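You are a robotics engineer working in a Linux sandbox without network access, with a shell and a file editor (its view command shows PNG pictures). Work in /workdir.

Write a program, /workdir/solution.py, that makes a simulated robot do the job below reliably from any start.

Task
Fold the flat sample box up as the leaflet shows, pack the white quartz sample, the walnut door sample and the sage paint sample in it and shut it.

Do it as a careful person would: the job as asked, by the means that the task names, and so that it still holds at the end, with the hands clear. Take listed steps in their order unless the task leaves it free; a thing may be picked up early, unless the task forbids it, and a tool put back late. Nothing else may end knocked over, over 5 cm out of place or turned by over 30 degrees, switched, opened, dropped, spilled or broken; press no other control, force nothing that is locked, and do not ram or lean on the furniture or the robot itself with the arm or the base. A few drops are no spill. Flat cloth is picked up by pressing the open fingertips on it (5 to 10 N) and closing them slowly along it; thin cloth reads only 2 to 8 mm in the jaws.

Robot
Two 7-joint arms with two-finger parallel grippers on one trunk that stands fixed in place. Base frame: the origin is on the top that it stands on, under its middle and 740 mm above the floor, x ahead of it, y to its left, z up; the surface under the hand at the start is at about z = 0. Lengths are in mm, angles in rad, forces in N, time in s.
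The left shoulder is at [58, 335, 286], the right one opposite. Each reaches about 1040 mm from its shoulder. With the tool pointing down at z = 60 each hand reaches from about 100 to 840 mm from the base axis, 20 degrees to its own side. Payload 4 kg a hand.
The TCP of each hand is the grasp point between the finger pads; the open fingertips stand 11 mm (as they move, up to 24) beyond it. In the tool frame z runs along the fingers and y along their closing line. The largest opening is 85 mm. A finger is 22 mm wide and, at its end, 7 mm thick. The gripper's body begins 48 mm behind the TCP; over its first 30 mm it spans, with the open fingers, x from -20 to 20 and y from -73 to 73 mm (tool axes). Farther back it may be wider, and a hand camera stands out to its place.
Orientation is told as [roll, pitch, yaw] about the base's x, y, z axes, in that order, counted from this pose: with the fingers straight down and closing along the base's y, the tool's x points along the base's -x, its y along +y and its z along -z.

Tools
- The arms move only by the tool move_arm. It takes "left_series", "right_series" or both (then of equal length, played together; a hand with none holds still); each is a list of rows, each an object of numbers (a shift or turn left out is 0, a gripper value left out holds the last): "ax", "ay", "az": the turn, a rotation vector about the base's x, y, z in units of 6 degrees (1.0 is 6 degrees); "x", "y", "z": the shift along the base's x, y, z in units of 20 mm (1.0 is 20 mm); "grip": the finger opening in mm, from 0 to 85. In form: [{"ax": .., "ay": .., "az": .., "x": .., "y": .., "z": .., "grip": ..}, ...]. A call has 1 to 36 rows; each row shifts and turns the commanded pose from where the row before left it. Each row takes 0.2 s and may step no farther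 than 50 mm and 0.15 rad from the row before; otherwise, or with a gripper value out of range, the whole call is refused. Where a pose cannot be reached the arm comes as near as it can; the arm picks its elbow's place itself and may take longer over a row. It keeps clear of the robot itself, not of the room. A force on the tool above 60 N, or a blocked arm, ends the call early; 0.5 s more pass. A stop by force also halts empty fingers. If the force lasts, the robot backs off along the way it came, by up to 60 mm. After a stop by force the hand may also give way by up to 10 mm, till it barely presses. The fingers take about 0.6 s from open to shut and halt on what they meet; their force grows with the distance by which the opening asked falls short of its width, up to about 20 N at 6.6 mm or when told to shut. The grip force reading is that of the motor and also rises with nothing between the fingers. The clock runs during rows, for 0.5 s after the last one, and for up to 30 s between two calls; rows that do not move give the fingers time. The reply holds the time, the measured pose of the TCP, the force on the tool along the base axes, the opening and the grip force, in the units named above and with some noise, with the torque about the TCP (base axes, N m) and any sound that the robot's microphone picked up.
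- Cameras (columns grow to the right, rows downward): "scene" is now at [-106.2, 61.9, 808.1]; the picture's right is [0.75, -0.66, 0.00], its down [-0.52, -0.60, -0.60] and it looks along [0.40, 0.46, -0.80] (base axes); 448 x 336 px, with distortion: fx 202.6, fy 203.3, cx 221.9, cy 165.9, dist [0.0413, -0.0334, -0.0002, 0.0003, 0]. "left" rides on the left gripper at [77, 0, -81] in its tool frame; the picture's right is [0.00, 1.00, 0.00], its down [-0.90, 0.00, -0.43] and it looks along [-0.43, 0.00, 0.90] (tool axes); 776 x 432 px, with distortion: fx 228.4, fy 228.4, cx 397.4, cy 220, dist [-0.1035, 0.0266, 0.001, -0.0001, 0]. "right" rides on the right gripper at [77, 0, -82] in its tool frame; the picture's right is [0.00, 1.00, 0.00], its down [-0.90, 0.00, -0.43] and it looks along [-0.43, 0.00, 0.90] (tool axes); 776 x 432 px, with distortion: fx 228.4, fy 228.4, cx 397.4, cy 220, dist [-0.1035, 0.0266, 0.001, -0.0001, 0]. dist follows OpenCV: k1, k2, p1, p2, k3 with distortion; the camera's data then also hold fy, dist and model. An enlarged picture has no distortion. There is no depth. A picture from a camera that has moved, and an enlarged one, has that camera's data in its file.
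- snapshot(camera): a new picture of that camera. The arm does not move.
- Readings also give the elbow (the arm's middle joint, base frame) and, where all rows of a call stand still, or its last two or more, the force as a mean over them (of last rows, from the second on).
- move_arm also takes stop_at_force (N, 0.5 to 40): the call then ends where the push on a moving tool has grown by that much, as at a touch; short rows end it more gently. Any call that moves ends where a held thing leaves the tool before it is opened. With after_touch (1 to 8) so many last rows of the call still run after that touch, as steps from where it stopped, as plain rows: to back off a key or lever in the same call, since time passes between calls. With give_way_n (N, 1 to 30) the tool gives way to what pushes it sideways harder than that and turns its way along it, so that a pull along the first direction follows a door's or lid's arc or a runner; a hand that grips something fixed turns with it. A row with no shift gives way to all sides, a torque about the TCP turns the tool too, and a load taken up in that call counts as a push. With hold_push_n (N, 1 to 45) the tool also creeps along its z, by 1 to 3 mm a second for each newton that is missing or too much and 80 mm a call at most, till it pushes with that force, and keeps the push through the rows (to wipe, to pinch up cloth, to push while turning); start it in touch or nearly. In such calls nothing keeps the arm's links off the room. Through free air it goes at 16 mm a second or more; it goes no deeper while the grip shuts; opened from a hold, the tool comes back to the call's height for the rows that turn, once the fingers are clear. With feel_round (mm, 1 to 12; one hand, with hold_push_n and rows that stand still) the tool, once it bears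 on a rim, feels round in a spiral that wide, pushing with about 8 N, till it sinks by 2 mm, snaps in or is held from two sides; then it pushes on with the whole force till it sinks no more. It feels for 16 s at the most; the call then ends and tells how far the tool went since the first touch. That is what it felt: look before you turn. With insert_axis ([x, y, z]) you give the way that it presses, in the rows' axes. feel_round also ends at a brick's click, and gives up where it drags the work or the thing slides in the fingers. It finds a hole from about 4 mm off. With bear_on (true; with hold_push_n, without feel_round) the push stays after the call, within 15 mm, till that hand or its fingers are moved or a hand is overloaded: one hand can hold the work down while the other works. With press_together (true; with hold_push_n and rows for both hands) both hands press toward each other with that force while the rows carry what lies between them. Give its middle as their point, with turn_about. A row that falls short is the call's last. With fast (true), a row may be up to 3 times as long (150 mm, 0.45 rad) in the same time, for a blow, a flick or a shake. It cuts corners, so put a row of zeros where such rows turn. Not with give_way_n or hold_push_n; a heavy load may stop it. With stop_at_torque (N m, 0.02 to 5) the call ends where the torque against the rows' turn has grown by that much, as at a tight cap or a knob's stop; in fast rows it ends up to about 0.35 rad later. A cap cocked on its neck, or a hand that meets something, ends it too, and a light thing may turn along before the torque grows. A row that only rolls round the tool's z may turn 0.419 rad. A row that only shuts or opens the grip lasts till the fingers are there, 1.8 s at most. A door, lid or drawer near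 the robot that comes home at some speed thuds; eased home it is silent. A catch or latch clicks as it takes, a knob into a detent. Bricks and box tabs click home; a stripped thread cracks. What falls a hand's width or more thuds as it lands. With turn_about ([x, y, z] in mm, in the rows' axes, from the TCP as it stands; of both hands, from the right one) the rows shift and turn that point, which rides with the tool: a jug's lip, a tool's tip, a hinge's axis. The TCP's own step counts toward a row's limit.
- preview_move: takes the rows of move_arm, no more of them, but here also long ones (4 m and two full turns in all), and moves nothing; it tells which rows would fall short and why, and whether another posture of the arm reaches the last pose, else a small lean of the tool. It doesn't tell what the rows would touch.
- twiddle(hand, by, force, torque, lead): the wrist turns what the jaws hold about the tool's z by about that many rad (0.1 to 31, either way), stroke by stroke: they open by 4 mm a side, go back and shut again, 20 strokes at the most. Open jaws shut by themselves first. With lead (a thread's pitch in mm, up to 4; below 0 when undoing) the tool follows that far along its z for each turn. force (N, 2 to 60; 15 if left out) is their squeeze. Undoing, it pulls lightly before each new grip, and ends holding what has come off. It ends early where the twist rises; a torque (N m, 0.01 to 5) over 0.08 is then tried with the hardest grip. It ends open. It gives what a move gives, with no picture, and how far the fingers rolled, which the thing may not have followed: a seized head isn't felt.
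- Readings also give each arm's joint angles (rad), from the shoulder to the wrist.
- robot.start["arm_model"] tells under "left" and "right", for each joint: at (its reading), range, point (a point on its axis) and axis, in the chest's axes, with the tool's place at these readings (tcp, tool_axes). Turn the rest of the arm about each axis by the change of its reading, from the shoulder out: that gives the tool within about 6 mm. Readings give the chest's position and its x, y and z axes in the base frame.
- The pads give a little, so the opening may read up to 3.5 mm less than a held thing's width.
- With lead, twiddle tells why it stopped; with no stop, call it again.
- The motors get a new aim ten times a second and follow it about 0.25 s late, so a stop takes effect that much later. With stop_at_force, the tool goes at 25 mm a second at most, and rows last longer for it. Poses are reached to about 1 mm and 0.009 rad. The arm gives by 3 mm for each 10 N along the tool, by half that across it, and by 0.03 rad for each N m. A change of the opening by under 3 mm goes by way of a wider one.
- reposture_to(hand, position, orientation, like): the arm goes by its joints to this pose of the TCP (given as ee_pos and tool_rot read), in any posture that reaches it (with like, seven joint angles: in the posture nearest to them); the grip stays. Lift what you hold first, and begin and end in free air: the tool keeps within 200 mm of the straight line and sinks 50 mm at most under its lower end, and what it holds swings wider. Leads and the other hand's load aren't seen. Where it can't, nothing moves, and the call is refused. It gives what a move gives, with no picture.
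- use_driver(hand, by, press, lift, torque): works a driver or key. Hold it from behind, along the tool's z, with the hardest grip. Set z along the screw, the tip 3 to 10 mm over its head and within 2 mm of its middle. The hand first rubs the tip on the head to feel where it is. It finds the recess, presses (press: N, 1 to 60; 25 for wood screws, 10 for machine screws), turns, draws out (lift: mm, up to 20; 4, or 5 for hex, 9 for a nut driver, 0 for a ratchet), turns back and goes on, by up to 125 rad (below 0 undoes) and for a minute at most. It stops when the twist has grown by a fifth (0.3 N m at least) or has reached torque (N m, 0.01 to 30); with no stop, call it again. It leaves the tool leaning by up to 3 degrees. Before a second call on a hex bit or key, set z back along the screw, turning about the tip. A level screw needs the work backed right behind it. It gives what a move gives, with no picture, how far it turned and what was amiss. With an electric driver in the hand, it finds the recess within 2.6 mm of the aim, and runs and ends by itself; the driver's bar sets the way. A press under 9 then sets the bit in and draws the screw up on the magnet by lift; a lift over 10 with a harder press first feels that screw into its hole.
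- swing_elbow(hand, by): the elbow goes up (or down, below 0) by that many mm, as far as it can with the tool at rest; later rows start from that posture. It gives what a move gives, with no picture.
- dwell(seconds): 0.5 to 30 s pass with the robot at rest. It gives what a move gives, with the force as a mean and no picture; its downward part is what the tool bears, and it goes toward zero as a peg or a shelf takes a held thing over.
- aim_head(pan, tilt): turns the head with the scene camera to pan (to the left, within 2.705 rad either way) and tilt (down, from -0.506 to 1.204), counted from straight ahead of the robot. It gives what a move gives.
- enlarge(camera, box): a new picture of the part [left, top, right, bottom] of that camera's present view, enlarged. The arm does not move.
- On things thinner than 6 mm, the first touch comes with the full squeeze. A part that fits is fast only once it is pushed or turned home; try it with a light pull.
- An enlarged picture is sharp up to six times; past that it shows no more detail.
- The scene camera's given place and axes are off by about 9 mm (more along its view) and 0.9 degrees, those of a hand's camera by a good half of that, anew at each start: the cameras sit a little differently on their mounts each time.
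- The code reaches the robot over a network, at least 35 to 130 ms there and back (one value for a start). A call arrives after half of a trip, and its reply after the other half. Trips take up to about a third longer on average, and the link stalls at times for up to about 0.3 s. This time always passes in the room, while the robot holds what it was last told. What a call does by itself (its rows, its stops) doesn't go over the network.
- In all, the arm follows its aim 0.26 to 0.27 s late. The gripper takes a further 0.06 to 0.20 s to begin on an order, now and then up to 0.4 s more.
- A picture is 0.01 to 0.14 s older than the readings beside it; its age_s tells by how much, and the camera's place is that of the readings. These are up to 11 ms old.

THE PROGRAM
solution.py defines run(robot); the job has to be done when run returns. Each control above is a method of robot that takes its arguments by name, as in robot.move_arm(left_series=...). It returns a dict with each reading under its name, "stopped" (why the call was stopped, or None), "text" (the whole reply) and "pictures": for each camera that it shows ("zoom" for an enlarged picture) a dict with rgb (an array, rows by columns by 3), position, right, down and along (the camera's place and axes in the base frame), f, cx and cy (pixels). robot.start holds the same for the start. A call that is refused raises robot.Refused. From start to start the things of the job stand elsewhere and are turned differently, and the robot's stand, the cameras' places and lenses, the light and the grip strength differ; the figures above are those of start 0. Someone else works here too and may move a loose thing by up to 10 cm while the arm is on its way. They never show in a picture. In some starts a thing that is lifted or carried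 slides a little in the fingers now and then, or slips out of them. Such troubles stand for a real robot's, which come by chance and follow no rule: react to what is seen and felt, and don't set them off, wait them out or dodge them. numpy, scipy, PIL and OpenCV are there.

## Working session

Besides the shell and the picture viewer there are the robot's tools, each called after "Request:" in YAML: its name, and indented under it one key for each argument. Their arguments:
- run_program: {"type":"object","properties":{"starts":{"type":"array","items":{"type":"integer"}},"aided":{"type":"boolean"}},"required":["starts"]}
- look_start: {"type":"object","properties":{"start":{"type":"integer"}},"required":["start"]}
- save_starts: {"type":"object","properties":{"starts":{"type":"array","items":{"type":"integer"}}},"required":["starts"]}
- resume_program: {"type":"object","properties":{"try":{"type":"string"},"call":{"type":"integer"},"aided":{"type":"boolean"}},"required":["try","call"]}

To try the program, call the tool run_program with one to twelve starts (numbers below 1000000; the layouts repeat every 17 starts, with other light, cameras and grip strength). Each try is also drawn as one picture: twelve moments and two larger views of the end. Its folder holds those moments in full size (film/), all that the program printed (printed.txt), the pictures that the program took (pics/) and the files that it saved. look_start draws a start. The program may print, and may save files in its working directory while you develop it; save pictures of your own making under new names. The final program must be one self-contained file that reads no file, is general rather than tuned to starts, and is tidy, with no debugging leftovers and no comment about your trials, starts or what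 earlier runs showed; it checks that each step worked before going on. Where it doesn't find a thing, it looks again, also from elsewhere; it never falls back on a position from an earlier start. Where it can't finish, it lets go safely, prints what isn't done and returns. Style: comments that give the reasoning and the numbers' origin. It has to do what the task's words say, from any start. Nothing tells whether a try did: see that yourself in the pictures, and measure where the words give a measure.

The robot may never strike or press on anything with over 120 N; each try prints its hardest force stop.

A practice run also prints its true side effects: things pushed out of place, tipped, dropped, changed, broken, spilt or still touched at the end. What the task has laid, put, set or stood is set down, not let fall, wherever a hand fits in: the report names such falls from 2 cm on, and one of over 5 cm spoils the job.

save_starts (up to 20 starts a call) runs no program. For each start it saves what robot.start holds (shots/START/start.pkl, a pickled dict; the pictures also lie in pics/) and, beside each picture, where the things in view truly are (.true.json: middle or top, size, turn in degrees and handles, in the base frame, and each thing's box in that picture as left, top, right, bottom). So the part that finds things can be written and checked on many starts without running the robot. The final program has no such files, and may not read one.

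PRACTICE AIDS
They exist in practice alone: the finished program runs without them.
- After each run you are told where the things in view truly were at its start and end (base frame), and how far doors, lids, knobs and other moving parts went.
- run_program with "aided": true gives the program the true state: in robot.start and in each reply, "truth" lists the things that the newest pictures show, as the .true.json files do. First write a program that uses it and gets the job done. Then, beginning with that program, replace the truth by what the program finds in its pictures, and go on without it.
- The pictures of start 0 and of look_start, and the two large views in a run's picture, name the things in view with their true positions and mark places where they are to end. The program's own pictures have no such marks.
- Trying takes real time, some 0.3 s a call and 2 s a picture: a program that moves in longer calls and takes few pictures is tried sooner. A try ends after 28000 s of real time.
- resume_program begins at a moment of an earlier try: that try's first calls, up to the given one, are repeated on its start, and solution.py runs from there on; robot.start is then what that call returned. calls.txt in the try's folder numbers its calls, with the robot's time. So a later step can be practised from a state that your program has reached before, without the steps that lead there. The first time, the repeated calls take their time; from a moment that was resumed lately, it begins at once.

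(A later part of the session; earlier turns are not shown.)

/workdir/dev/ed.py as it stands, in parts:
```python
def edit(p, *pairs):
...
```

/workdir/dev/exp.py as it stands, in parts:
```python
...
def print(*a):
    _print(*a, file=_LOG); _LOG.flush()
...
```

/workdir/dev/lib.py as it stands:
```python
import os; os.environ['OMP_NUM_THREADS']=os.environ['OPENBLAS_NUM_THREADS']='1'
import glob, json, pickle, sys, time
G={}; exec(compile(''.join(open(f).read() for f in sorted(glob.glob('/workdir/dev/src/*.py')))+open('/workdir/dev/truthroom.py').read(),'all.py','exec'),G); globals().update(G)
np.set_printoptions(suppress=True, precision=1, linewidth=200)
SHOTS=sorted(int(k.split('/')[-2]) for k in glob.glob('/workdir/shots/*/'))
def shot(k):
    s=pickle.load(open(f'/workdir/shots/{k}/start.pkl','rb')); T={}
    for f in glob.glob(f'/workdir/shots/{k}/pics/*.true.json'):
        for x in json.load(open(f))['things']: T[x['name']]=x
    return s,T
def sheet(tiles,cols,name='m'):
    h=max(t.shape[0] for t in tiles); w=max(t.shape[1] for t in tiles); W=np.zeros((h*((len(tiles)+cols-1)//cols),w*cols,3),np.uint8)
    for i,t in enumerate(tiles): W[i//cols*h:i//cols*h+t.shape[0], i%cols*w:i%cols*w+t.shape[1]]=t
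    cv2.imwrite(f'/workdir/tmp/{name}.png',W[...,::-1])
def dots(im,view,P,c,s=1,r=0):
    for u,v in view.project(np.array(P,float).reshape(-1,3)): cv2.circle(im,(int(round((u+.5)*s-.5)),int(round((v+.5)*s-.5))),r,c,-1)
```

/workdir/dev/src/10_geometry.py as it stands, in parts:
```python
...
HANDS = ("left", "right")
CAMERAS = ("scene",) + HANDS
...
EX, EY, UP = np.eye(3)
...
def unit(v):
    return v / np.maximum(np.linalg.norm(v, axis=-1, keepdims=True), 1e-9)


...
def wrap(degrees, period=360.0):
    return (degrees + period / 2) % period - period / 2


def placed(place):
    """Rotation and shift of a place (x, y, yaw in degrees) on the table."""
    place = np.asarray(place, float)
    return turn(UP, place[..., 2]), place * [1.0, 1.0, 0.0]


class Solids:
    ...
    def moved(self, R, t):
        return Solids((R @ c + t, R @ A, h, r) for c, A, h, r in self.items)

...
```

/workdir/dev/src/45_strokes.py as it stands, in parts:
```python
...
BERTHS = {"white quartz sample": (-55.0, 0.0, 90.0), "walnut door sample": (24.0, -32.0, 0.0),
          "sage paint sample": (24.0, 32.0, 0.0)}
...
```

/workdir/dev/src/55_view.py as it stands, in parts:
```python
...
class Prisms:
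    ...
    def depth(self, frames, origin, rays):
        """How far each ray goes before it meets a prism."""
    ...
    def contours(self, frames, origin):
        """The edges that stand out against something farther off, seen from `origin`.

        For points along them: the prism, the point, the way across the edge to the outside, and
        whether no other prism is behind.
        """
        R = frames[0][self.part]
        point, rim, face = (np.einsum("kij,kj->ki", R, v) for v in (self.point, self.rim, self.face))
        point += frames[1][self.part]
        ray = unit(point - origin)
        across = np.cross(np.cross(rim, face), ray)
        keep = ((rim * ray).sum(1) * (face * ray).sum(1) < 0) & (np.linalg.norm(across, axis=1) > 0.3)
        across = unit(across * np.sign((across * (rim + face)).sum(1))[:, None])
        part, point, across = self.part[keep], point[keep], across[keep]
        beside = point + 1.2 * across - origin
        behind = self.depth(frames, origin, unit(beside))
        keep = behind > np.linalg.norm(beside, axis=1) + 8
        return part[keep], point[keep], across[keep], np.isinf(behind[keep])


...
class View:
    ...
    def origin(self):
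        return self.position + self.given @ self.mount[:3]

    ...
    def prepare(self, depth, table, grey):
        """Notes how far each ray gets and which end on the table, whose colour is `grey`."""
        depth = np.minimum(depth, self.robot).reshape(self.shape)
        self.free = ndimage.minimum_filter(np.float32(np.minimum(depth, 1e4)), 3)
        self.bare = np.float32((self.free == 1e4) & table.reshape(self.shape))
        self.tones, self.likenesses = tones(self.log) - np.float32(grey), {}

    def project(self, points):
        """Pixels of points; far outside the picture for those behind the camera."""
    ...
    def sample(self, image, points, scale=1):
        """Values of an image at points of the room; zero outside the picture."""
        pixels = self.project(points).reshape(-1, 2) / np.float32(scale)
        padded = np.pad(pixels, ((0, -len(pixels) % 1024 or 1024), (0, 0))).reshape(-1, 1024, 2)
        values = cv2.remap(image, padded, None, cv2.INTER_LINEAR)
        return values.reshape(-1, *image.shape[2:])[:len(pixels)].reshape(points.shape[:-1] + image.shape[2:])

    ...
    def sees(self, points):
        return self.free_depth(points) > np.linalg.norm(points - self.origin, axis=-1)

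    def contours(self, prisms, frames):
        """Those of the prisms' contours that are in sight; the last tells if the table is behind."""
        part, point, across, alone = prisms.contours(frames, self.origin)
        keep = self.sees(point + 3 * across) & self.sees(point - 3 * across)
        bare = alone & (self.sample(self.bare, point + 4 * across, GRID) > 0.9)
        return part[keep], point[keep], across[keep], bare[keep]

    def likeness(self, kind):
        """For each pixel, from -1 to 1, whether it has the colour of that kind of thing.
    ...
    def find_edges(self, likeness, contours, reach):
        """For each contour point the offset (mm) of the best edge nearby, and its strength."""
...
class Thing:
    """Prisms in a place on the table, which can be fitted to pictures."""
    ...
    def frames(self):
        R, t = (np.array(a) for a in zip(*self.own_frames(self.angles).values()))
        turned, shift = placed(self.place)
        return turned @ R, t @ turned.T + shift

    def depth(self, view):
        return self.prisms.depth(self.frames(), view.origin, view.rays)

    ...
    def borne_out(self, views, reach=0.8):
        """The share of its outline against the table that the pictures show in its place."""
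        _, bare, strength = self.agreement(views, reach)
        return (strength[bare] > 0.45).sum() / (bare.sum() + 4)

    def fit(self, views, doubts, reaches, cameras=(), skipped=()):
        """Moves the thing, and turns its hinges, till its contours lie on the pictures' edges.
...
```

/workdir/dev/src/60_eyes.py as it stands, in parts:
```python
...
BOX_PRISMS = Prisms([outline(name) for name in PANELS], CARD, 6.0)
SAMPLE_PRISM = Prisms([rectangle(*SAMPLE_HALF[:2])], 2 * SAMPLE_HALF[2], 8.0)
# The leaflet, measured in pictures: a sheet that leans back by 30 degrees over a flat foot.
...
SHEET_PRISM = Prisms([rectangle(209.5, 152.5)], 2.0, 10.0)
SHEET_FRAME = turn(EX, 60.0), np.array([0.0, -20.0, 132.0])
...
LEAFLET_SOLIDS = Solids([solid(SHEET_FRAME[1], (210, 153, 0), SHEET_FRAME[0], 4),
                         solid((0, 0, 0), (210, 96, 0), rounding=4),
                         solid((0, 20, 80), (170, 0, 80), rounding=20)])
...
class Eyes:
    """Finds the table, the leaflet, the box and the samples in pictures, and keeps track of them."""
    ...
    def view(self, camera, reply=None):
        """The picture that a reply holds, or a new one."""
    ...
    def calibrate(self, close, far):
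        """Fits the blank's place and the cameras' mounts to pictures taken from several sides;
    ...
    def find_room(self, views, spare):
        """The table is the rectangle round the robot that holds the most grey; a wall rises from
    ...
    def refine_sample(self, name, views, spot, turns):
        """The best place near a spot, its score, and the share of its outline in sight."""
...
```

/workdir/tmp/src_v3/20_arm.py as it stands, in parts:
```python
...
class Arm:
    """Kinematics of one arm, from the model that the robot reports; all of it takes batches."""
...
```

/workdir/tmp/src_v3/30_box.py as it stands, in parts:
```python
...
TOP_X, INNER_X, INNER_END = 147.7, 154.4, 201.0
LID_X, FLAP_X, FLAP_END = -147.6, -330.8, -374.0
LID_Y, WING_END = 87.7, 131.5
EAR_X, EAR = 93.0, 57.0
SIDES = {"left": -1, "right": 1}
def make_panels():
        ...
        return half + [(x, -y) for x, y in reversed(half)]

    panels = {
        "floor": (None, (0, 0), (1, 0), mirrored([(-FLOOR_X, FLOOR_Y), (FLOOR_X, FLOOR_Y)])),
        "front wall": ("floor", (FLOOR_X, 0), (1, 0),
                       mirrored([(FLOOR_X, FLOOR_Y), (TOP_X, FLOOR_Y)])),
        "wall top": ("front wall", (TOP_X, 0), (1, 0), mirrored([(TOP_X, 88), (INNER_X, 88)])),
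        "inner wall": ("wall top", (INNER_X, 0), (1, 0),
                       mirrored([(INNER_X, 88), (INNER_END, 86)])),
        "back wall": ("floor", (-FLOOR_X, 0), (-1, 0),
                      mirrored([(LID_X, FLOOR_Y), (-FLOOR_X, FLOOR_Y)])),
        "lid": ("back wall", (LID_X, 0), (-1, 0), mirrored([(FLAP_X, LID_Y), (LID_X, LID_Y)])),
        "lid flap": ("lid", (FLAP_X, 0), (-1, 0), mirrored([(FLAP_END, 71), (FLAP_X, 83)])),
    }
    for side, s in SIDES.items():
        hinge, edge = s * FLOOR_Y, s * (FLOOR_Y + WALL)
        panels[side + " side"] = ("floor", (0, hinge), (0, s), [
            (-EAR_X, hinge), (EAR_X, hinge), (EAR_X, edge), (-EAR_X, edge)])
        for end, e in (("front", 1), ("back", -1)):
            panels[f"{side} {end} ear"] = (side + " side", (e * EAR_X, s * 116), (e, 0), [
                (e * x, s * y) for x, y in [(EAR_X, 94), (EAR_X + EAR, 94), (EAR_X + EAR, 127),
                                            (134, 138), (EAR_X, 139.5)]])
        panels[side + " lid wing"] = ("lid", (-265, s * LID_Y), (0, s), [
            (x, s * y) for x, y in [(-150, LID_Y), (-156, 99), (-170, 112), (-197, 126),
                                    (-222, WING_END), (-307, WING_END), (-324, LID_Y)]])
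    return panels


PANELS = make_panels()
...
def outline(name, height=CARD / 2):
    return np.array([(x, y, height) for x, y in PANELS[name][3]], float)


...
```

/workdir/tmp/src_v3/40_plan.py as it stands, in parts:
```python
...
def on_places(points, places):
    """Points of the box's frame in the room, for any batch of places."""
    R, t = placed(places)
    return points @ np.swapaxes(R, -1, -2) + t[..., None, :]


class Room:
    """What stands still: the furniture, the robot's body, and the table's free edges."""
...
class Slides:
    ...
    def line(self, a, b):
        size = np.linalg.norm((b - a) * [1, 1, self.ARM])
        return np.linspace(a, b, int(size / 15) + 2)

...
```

View /workdir/runs/060_start1/film.png

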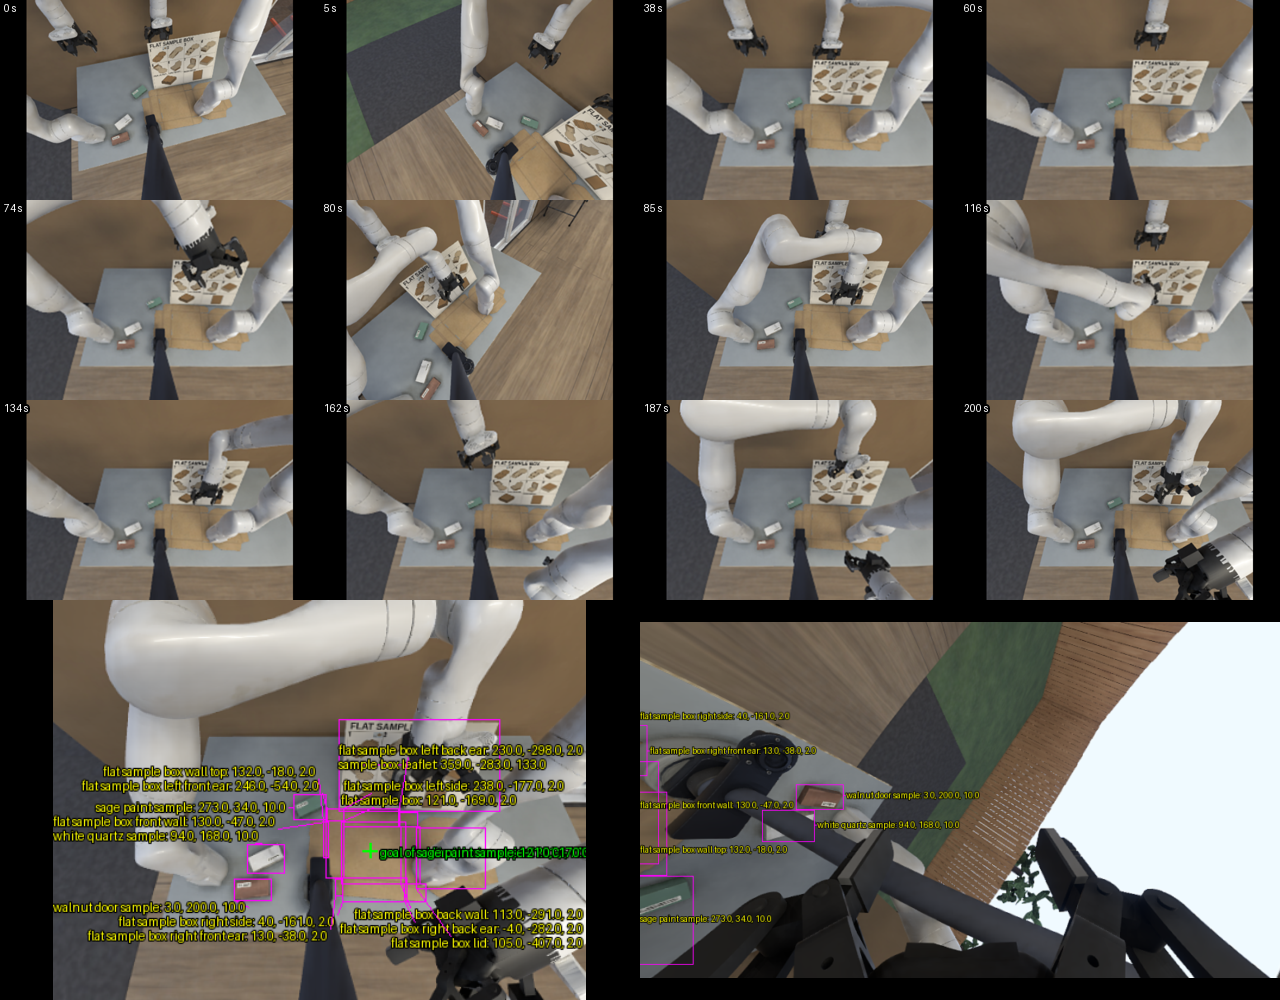

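```bash
cd /workdir/dev && cat >> lib.py <<'EOF'
def load(run,k):
    out=[]
    with open(f'/workdir/runs/{run}_start{k}/data.pkl','rb') as f:
        while True:
            try: out.append(pickle.load(f))
            except Exception: break
    return out
class Stub: pass
def eyes_for(D):
    s=D[0]['reply']; h=Stub(); h.arms={x:Arm(s,x) for x in HANDS}; h.reply=s; h.robot=Stub(); h.robot.start=s; return Eyes(h)
def view_of(e,d):
    r=dict(d['reply']); r['pictures']={c:{**p,'rgb':cv2.imdecode(p['rgb'],1)} for c,p in r['pictures'].items()}
    e.hands.reply=d['hands']; v=e.view(d['camera'],r); v.rgb=r['pictures'][d['camera']]['rgb']; return v
def tplace(T,name='flat sample box'):
    t=T[name]; return np.array([*t['centre'][:2],t['yaw']-90*(name=='flat sample box')],float)
def tangles(T): return {n:t['now'] for n,t in T.items() if 'now' in t}
def err(a,b,per=360): return np.r_[(a-b)[:2],wrap((a-b)[2],per)]
def overlay(v,thing,s=1,im=None):
    im=cv2.resize(v.rgb,None,fx=s,fy=s) if im is None else im
    part,point,across,bare=v.contours(thing.prisms,thing.frames())
    dots(im,v,point[bare],(255,0,0),s,1); dots(im,v,point[~bare],(0,0,255),s,1); return im
EOF
cat > t_cal.py <<'EOF'
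from lib import *
run,k=sys.argv[1],int(sys.argv[2]); D=[d for d in load(run,k) if d['tag']=='survey']; e=eyes_for(D); T=D[-1]['truth']
far=[view_of(e,d) for d in D[:6]]
e.leaflet=Thing(SHEET_PRISM,"paper",lambda _: {0: SHEET_FRAME},tplace(T,'sample box leaflet'),{})
e.box=Thing(BOX_PRISMS,"card",panel_frames,tplace(T)+[5,5,1],{}); e.find_room(far,20)
close=[view_of(e,d) for d in D[6:] if d['camera']!='scene'][:9]
print(e.calibrate(close,[v for v in far if v.camera=='scene']),err(e.place,tplace(T)),{c:m*[1,1,1,57,57,57] for c,m in e.mounts.items()})
print([(v.camera,round(e.box.borne_out([v]),2)) for v in close])
sheet([cv2.resize(overlay(v,e.box),None,fx=.66,fy=.66,interpolation=cv2.INTER_AREA) for v in close],3)
EOF
python3 t_cal.py 060 1
```

```text
False [-0.8  2.4 -0.1] {'scene': array([-2.6, -0.1, -0.6, -0.3, -0.2,  0.3]), 'left': array([-0.3, -2.2,  7.9,  0.3, -0.2, -0.1]), 'right': array([ 4.1,  5.1,  8.7, -0.9, -0. ,  0.5])}
[('left', np.float64(0.81)), ('right', np.float64(0.79)), ('left', np.float64(0.89)), ('right', np.float64(0.95)), ('left', np.float64(0.86)), ('right', np.float64(0.97)), ('left', np.float64(0.69))]
```

View /workdir/tmp/m.png

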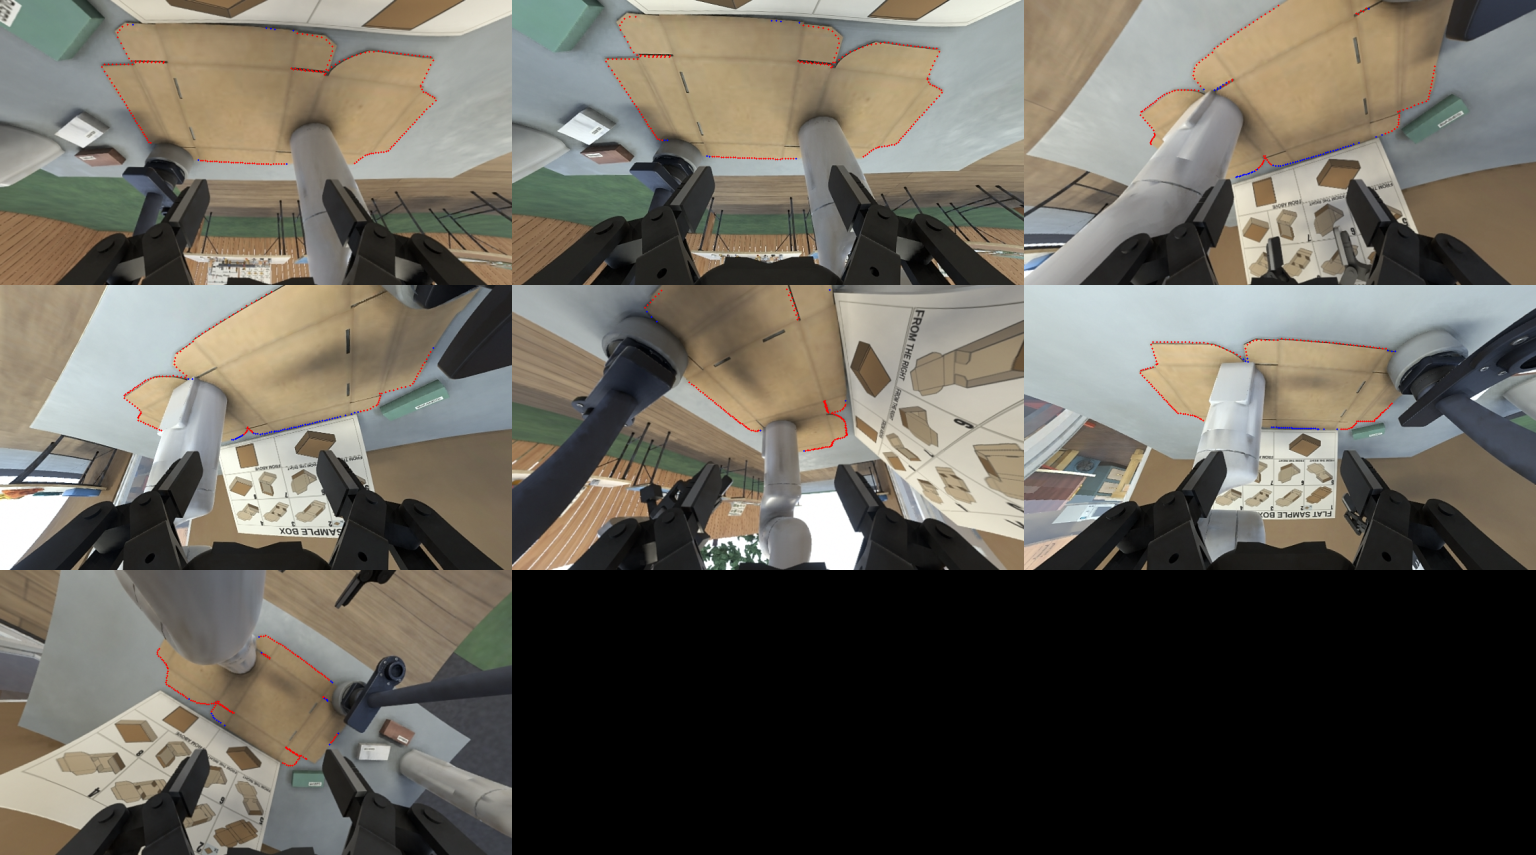

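```bash
cd /workdir/dev && cat > t_cal2.py <<'EOF'
from lib import *
for k in map(int,sys.argv[2:]):
    run=sys.argv[1]; D=[d for d in load(run,k) if d['tag']=='survey']; e=eyes_for(D); T=D[-1]['truth']
    far=[view_of(e,d) for d in D[:6]]
    e.leaflet=Thing(SHEET_PRISM,"paper",lambda _: {0: SHEET_FRAME},tplace(T,'sample box leaflet'),{})
    e.box=Thing(BOX_PRISMS,"card",panel_frames,tplace(T)+[5,5,1],{}); e.find_room(far,20)
    close=[view_of(e,d) for d in D[6:] if d['camera']!='scene'][:9]
    for it in range(2):
        t0=time.time(); e.calibrate(close,[v for v in far if v.camera=='scene']); print(k,err(e.place,tplace(T)),{c:m*[1,1,1,57,57,57] for c,m in e.mounts.items() if c!='scene'},round(time.time()-t0,1))
    print(e.box.fit(close,{"place":15},(1.5,),HANDS)*np.r_[1,1,1,np.tile([1,1,1,57,57,57],2)])
    tiles=[]
    for v in close:
        c=v.contours(e.box.prisms,e.box.frames()); o,s=v.find_edges(v.likeness('card'),c,3); g=c[3]&(s>.45)
        far_side=((c[1]-v.origin)[:,:2]*c[2][:,:2]).sum(1)>0
        print('  ',v.camera,v.origin,g.sum(),c[3].sum(),'far',np.percentile(o[g&far_side],[10,50,90]) if (g&far_side).any() else None,'near',np.percentile(o[g&~far_side],[10,50,90]) if (g&~far_side).any() else None)
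        im=np.zeros((330,620,3),np.uint8); R,t=placed(e.place); p=(c[1]-t)@R; a=c[2]@R
        for pp,aa,oo,gg,bb in zip(p,a,o,g,c[3]):
            u=np.array([pp[0]+390,pp[1]+165]); cv2.circle(im,tuple(u.astype(int).tolist()),1,(255,255,255) if gg else (255,0,0) if bb else (0,0,255),-1)
            if gg: cv2.line(im,tuple(u.astype(int).tolist()),tuple((u+10*oo*unit(aa[:2])).astype(int).tolist()),(0,255,0))
        tiles.append(im)
sheet(tiles,3)
EOF
python3 t_cal2.py 060 11 1
```

```text
11 [ 0.3  0.3 -0.6] {'left': array([ 1.9, -4.6, -4.2, -0.4, -0.1,  0. ]), 'right': array([ 4. , -1.5,  5.4, -0.2, -0.3,  0.5])} 2.7
11 [ 0.3  0.3 -0.6] {'left': array([ 1.9, -4.6, -4.2, -0.4, -0.1,  0. ]), 'right': array([ 4. , -1.5,  5.4, -0.2, -0.3,  0.5])} 2.4
[0.2 0.2 0.2 0.8 0.4 0.2 0.1 0.1 0.2 0.7 0.4 0.2 0.1 0.1 0.1]
   left [328.4 242.2 288.1] 218 254 far [-1.1 -0.   1.1] near [-1.6 -0.5  0.2]
   right [386.6 210.4 242.4] 217 261 far [-1.   0.1  1. ] near [-2.5  0.2  0.6]
   left [163.4 344.9 288.3] 224 261 far [-1.8 -0.2  1.1] near [-2.2 -0.3  0.5]
   right [172.1 342.8 281.6] 223 259 far [-1.1 -0.1  1.5] near [-1.5 -0.9 -0.5]
   left [413.5 586.6 282.1] 184 217 far [-1.8  0.3  1.2] near [-2.5 -0.   2.6]
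   right [100.9  55.2 235.8] 180 222 far [-1.  -0.2  0.3] near [-0.4  1.   1.9]
1 [-0.8  2.4 -0.1] {'left': array([-0.3, -2.2,  7.9,  0.3, -0.2, -0.1]), 'right': array([ 4.1,  5.1,  8.7, -0.9, -0. ,  0.5])} 3.0
1 [-0.8  2.4 -0.1] {'left': array([-0.4, -2.2,  7.9,  0.3, -0.2, -0.1]), 'right': array([ 4.1,  5.1,  8.7, -0.9, -0. ,  0.5])} 2.8
[0.2 0.1 0.1 0.7 0.4 0.2 0.1 0.1 0.1 0.8 0.5 0.2 0.1 0.1 0.1]
   left [ 281.7 -227.9  240.1] 171 212 far [-0.9 -0.2  1.1] near [-0.8 -0.   2.1]
   right [ 277.7 -232.1  244.8] 169 213 far [-1.2 -0.4  1.3] near [-0.7  0.4  2.5]
   left [ -15.1 -135.2  240.2] 118 128 far [-0.8  0.   1.9] near [-2.7 -2.6  0.6]
   right [ -74.6 -118.3  195.1] 122 126 far [-0.2  0.3  2. ] near [-2.  -0.1  0.7]
   left [238.6  18.4 234.2] 126 144 far [-1.1  0.   1.4] near [-1.1 -0.5  1.5]
   right [-160.9 -240.5  239.9] 152 153 far [-0.2  0.5  1.5] near [-1.4 -0.   0.8]
   left [  99.9 -228.9  433. ] 113 159 far [-0.8  0.2  1.7] near [-3.9 -3.  -2.3]
```

View /workdir/tmp/m.png

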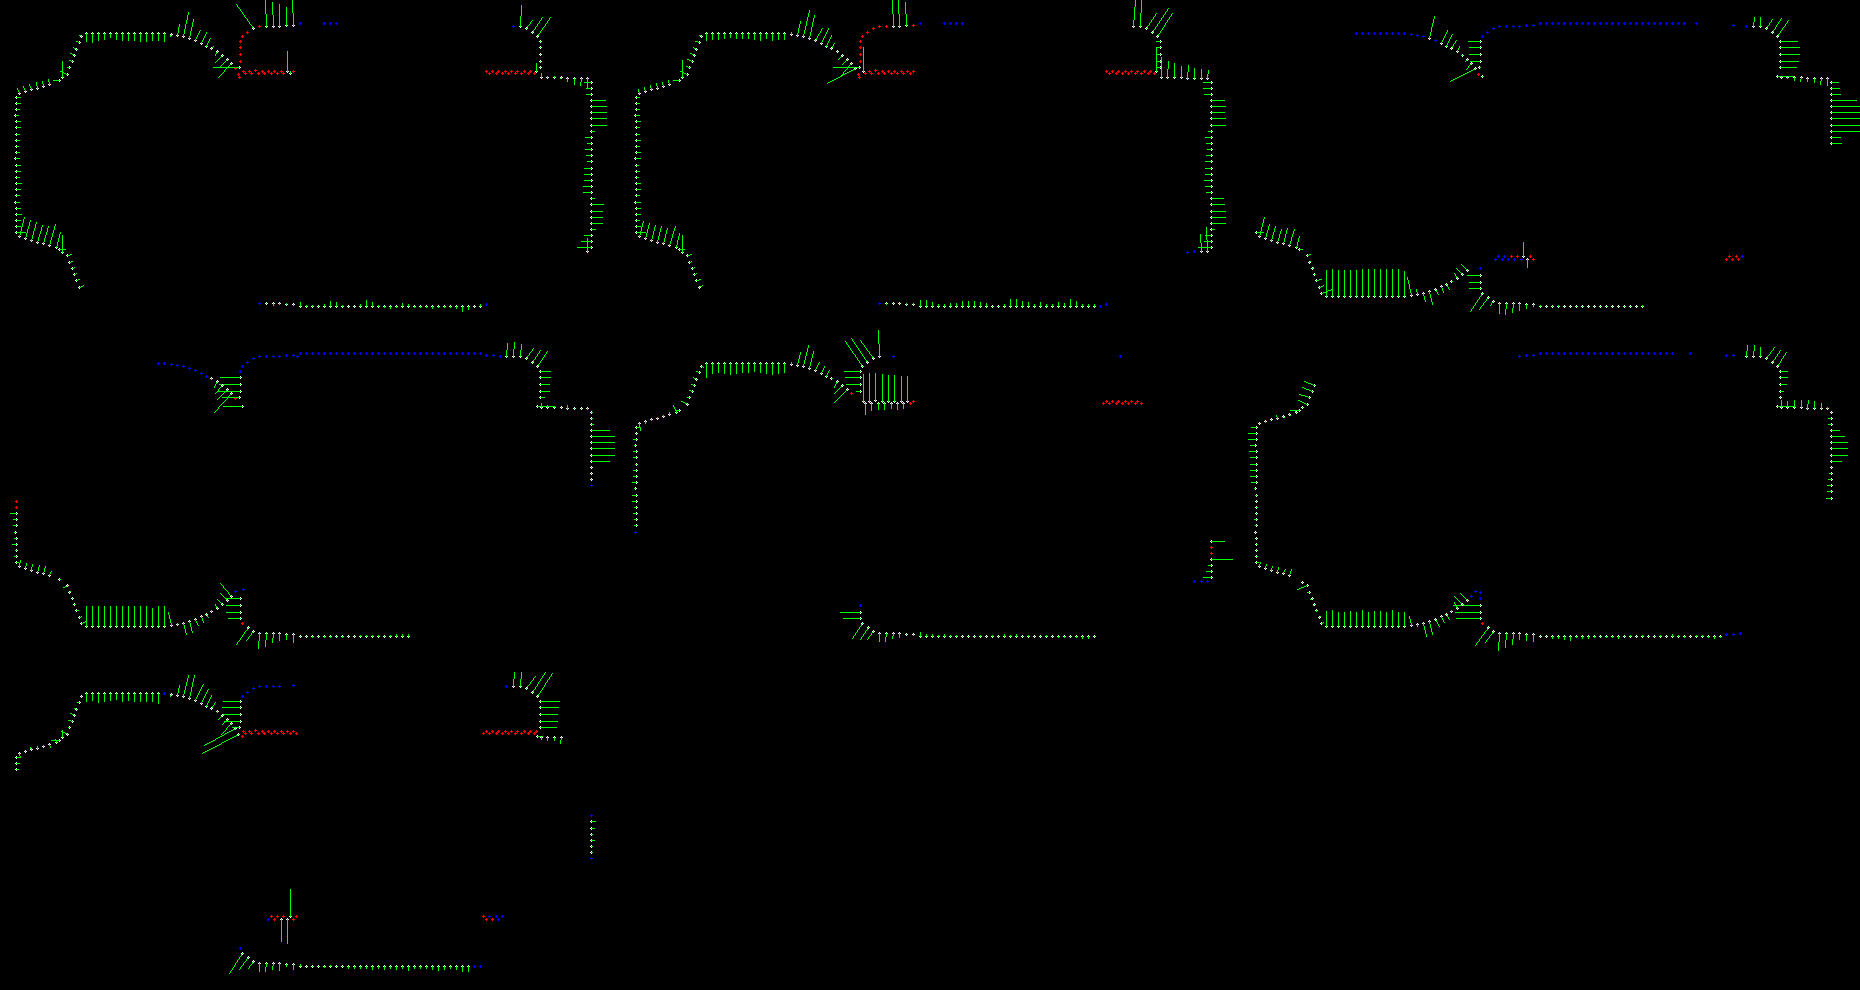

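```bash
cd /workdir/dev && cat > t_mos.py <<'EOF'
from lib import *
S=4; X,Y=np.meshgrid(np.arange(-390,215,1/S),np.arange(0,150,1/S)); acc=0; wsum=0
for k in (2,6,11,1):
    D=[d for d in load('060',k) if d['tag']=='survey']; e=eyes_for(D); T=D[-1]['truth']
    far=[view_of(e,d) for d in D[:6]]
    e.leaflet=Thing(SHEET_PRISM,"paper",lambda _: {0: SHEET_FRAME},tplace(T,'sample box leaflet'),{})
    e.box=Thing(BOX_PRISMS,"card",panel_frames,tplace(T)+[5,5,1],{}); e.find_room(far,20)
    close=[view_of(e,d) for d in D[6:] if d['camera']!='scene'][:9]
    e.calibrate(close,[v for v in far if v.camera=='scene']); print(k,err(e.place,tplace(T)),{c:m*[1,1,1,57,57,57] for c,m in e.mounts.items() if c!='scene'})
    for v in close:
        for sg in (1,-1):
            P=on_places(np.stack([X,sg*Y,0*X+3],-1).reshape(-1,3),e.place).reshape(*X.shape,3)
            d=np.linalg.norm(P-v.origin,axis=-1); w=v.sees(P)*(v.origin[2]/d)**6*(300/d)**2
            acc=acc+w[...,None]*v.sample(np.float32(v.rgb),P); wsum=wsum+w
im=np.uint8(np.clip((acc/(wsum[...,None]+1e-9)-60)*1.7,0,255))
for n in PANELS:
    o=outline(n)[:,:2]; cv2.polylines(im,[np.int32(np.round((o+[390,0])*S*16))],True,(255,0,0),1,cv2.LINE_AA,4)
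for x in range(-380,215,20):
    cv2.line(im,((x+390)*S,590),((x+390)*S,600),(0,0,0)); cv2.putText(im,str(x),((x+390)*S-14,586),0,.4,(0,0,0))
for y in range(0,150,10):
    for x0 in (0,1210): cv2.line(im,(x0,y*S),(x0+10,y*S),(0,0,0)); cv2.putText(im,str(y),(x0+12,y*S+4),0,.4,(0,0,0))
sheet([im[100:,:1210],im[100:,1210:]],1)
for n,t in shot(2)[1].items():
    if 'right' not in n: print(n[16:],t.get('size'),end='; ')
EOF
python3 t_mos.py
```

```text
2 [0.  0.4 0.4] {'left': array([-0.2, -0.6,  8.9, -0.1, -0.3,  0.4]), 'right': array([ 3.8, -0.1, -3.4, -0.1, -0.4, -0.3])}
6 [ 0.3 -0.9 -0.1] {'left': array([ 3.4,  0.9,  6.1,  0. , -0.8,  0.5]), 'right': array([ 2.5, -2.6,  3.9, -0.3, -0.5, -0. ])}
11 [ 0.3  0.3 -0.6] {'left': array([ 1.9, -4.6, -4.2, -0.4, -0.1,  0. ]), 'right': array([ 4. , -1.5,  5.4, -0.2, -0.3,  0.5])}
1 [-0.8  2.4 -0.1] {'left': array([-0.3, -2.2,  7.9,  0.3, -0.2, -0.1]), 'right': array([ 4.1,  5.1,  8.7, -0.9, -0. ,  0.5])}
 [183.0, 193.0, 3.0]; ple [100.0, 48.0, 20.0]; inside [156.0, 156.0]; le [100.0, 48.0, 20.0]; e [100.0, 48.0, 20.0]; et [420.0, 193.0, 265.0]; left side None; left back ear None; left front ear None; wall top None; inner wall None; left lid wing None; front wall None; back wall None; 
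```

View /workdir/tmp/m.png

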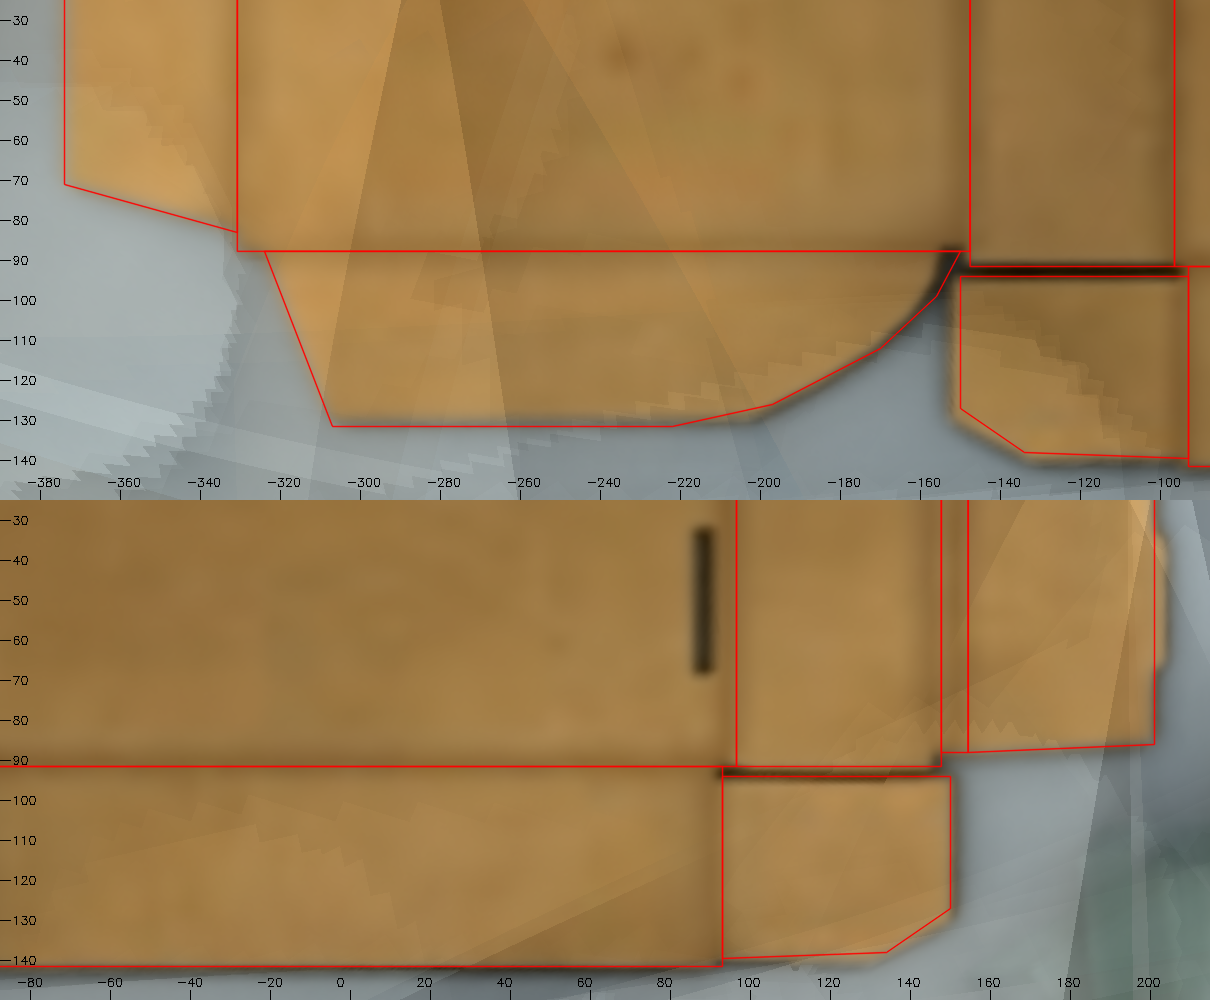

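```bash
cd /workdir && python3 - <<'EOF'
from dev.ed import edit
edit('30_box.py',
 ('LID_Y, WING_END = 87.7, 131.5','LID_Y, WING_END = 87.7, 130.0'),
 ('EAR_X, EAR = 93.0, 57.0','EAR_X, EAR = 93.0, 58.3'),
 ('''(EAR_X + EAR, 127),
                                            (134, 138), (EAR_X, 139.5)]''','''(EAR_X + EAR, 129),
                                            (133, 140), (EAR_X, 140)]'''),
 ('''[(-150, LID_Y), (-156, 99), (-170, 112), (-197, 126),
                                    (-222, WING_END), (-307, WING_END), (-324, LID_Y)]''','''[(-154.5, LID_Y), (-156, 97), (-170, 113), (-201, WING_END),
                                    (-307, WING_END), (-324, LID_Y)]'''),
 ('(FLAP_END, 71), (FLAP_X, 83)','(FLAP_END, 69.5), (FLAP_X, 81.5)'),
 ('(INNER_END, 86)','(INNER_END, 87)'))
edit('60_eyes.py', ('SAMPLE_PRISM = ', '''# The inner wall's two tabs stand out by 3 mm.
BOX_PRISMS.point[(BOX_PRISMS.point[:, 0] == INNER_END) & (np.abs(np.abs(BOX_PRISMS.point[:, 1]) - 50.5) < 16), 0] += 3
SAMPLE_PRISM = '''))
edit('55_view.py', ('''        return part[keep], point[keep], across[keep], np.isinf(behind[keep])''',
'''        part, point, across, behind = part[keep], point[keep], across[keep], behind[keep]
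        farther = self.depth(frames, origin, unit(point + 5 * across - origin))
        return part, point, across, np.isinf(behind) & np.isinf(farther)'''))
EOF
cd dev; cat > t_res.py <<'EOF'
from lib import *
rows=[]
for k in (2,6,11,1):
    D=[d for d in load('060',k) if d['tag']=='survey']; e=eyes_for(D); T=D[-1]['truth']
    far=[view_of(e,d) for d in D[:6]]
    e.leaflet=Thing(SHEET_PRISM,"paper",lambda _: {0: SHEET_FRAME},tplace(T,'sample box leaflet'),{})
    e.box=Thing(BOX_PRISMS,"card",panel_frames,tplace(T)+[5,5,1],{}); e.find_room(far,20)
    close=[view_of(e,d) for d in D[6:] if d['camera']!='scene'][:9]
    e.calibrate(close,[v for v in far if v.camera=='scene']); print(k,err(e.place,tplace(T)),{c:m*[1,1,1,57,57,57] for c,m in e.mounts.items() if c!='scene'},[round(float(e.box.borne_out([v])),2) for v in close])
    for v in close:
        c=v.contours(e.box.prisms,e.box.frames()); o,s=v.find_edges(v.likeness('card'),c,3); R,t=placed(e.place); p=(c[1]-t)@R; a=c[2]@R
        g=c[3]&(s>.45); rows.append(np.column_stack([p[:,0],np.abs(p[:,1]),p[:,2],o*np.linalg.norm(a[:,:2],axis=1)**-1,np.linalg.norm(a[:,:2],axis=1)])[g])
A=np.vstack(rows); A=A[A[:,4]>.6]
for n in PANELS:
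    if n.startswith('left'): continue
    o=outline(n)[:,:2]
    for a,b in zip(o,np.roll(o,-1,0)):
        d=b-a; t=(A[:,:2]-a)@d/(d@d); off=np.abs((A[:,:2]-a)@np.array([-d[1],d[0]]))/np.linalg.norm(d); m=(off<.2)&(t>0)&(t<1)
        if m.sum()>20:
            f=lambda q: f'{np.median(A[q,3]):+.1f}' if q.sum()>3 else '  . '
            print(n,a,b,'top',[f(m&(A[:,2]>2)&(t>i/3)&(t<(i+1)/3)) for i in range(3)],'low',[f(m&(A[:,2]<2)&(t>i/3)&(t<(i+1)/3)) for i in range(3)])
EOF
python3 t_res.py | tr -d "'"
```

```text
2 [-0.8  0.1  0.4] {left: array([-0.2, -0.5,  8.4, -0.1, -0.3,  0.3]), right: array([ 3.4, -0.5, -3.7, -0.1, -0.4, -0.3])} [0.98, 0.98, 0.96, 0.97, 0.97, 0.97]
6 [ 0.1 -0.8  0. ] {left: array([ 2. ,  0.2,  5.6, -0.1, -0.5,  0.3]), right: array([ 1. , -3.5,  3.2, -0.5, -0.2, -0.3])} [0.98, 0.98, 0.98, 0.98, 0.98, 0.98]
11 [-0.3 -0.3 -0.6] {left: array([ 1.8, -4.3, -4.5, -0.3, -0.1, -0. ]), right: array([ 1.9, -2.4,  5.1, -0.3, -0.1,  0.5])} [0.97, 0.98, 0.97, 0.98, 0.97, 0.98]
1 [-0.7  1.7  0. ] {left: array([-2.4, -1.7,  8.2,  0.4,  0. , -0. ]), right: array([ 2.9,  5.4,  9. , -0.9,  0.1,  0.5])} [0.98, 0.97, 0.96, 0.95, 0.96, 0.97, 0.95]
wall top [147.7  88. ] [154.4  88. ] top [  . , +0.0,   . ] low [  . , +0.6,   . ]
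inner wall [154.4  88. ] [201.  87.] top [-0.1, -0.7, -1.4] low [-0.1, -0.9, -1.5]
inner wall [201.  87.] [201. -87.] top [+0.2, +0.3,   . ] low [+0.9, +0.8,   . ]
lid [-330.8   87.7] [-147.6   87.7] top [-0.7,   . , -0.2] low [+0.3,   . , +1.0]
lid [-330.8  -87.7] [-330.8   87.7] top [  . ,   . , -0.3] low [  . ,   . ,   . ]
lid flap [-374.    69.5] [-330.8   81.5] top [+0.1, +0.5, +0.4] low [+0.7, +0.8, +0.8]
lid flap [-374.   -69.5] [-374.    69.5] top [  . , -0.8, -0.9] low [  . ,   . ,   . ]
right side [ 93.  141.5] [-93.  141.5] top [+0.2, +0.2, +0.2] low [+0.0, -0.0, +0.1]
right front ear [151.3  94. ] [151.3 129. ] top [-0.1, +0.1, -0.0] low [-0.3, -0.2, -0.3]
right front ear [151.3 129. ] [133. 140.] top [+0.5, +0.2, -0.5] low [  . ,   . ,   . ]
right front ear [133. 140.] [ 93. 140.] top [-0.3, -0.2, -0.2] low [  . ,   . ,   . ]
right back ear [-151.3   94. ] [-151.3  129. ] top [+0.5, +0.7, +0.6] low [-0.0, +0.1, +0.0]
right back ear [-151.3  129. ] [-133.  140.] top [+0.9, +0.4, -0.1] low [+0.6, +0.3, -0.2]
right back ear [-133.  140.] [-93. 140.] top [+0.0, -0.2, -0.0] low [-0.1, -0.2, -0.1]
right lid wing [-156.   97.] [-170.  113.] top [-0.6, -0.2, -1.0] low [-0.6, -0.5, -1.3]
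right lid wing [-170.  113.] [-201.  130.] top [-0.6, -0.1, -0.3] low [-1.3, -0.4, -0.7]
right lid wing [-201.  130.] [-307.  130.] top [-0.4, -0.4, -0.4] low [-0.5, -0.5, -0.4]
right lid wing [-307.  130.] [-324.    87.7] top [-0.1, -0.1, -0.3] low [  . ,   . ,   . ]
```

```bash
cd /workdir && python3 - <<'EOF'
from dev.ed import edit
edit('30_box.py', ('87.7, 130.0','87.7, 129.6'),('93.0, 58.3','93.0, 58.5'),('(INNER_END, 87)','(INNER_END, 85.5)'),('-330.8, -374.0','-330.8, -373.4'),('(-170, 113)','(-170, 112.5)'))
EOF
cd dev; cat >> lib.py <<'EOF'
def surveyed(run,k,D=None):
    D=D or load(run,k); st=[d for d in D if d['tag']=='state'][0]; S=[d for d in D if d['tag']=='survey']; e=eyes_for(S); T=S[-1]['truth']
    for c in CAMERAS: e.mounts[c][:]=st['mounts'][c]
    e.leaflet=Thing(SHEET_PRISM,"paper",lambda _: {0: SHEET_FRAME},st['leaflet'],{}); e.box=Thing(BOX_PRISMS,"card",panel_frames,tplace(T),{})
    e.room=Room(LEAFLET_SOLIDS.moved(*placed(st['leaflet'])),st['edges']); e.greys=dict(st['greys'])
    return e,S,T
EOF
cat > t_sam.py <<'EOF'
from lib import *
tiles=[]
for k in (6,11):
    e,S,T=surveyed('060',k); V=[view_of(e,d) for d in S[6:] if d['camera']!='scene']
    for n in BERTHS:
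        e.prepare(V,n); tp=tplace(T,n); r=e.refine_sample(n,V,tp,15); print(k,n,err(r[0],tp,180),r[1:])
        for v in V:
            c=v.project(tp*[1,1,0]+10*UP)
            if c[0]<0 or c[0]>776 or c[1]<0 or c[1]>432: tiles.append(np.zeros((2,2,3),np.uint8)); continue
            M=np.float32([[3,0,65-3*c[0]+60],[0,3,80-3*c[1]]]); im=v.rgb.copy(); L=np.uint8(np.repeat(np.clip(v.likeness(n.split()[0])[...,None]+1,0,2)*127,3,2))
            out=[]
            for a in (im,L):
                b=cv2.warpAffine(a,M,(250,160)); P=on_places(SAMPLE_PRISM.point,tp)
                for u in v.project(P)@M[:,:2].T+M[:,2]: cv2.circle(b,tuple(np.int32(np.round(u)).tolist()),0,(255,0,0),-1)
                out.append(b)
            tiles.append(np.vstack(out))
sheet(tiles,6)
EOF
python3 t_sam.py
```

```text
6 white quartz sample [ 0. -8.  0.] (np.float64(0.7437497289345968), np.float64(0.7677487586922024))
6 walnut door sample [-1.3 -9.3  0. ] (np.float64(0.8477425635459103), np.float64(0.9749527799436875))
6 sage paint sample [-5.3 -8.   2. ] (np.float64(0.8621457466658742), np.float64(0.8621457451719623))
11 white quartz sample [ 0. -4.  0.] (np.float64(0.9733535491394202), np.float64(0.9999994676221163))
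11 walnut door sample [ 0.  -5.3 -2. ] (np.float64(0.8892286509629018), np.float64(0.94551891009795))
11 sage paint sample [-1.3 -2.7  0. ] (np.float64(0.6447180299328251), np.float64(0.7000775010991899))
```

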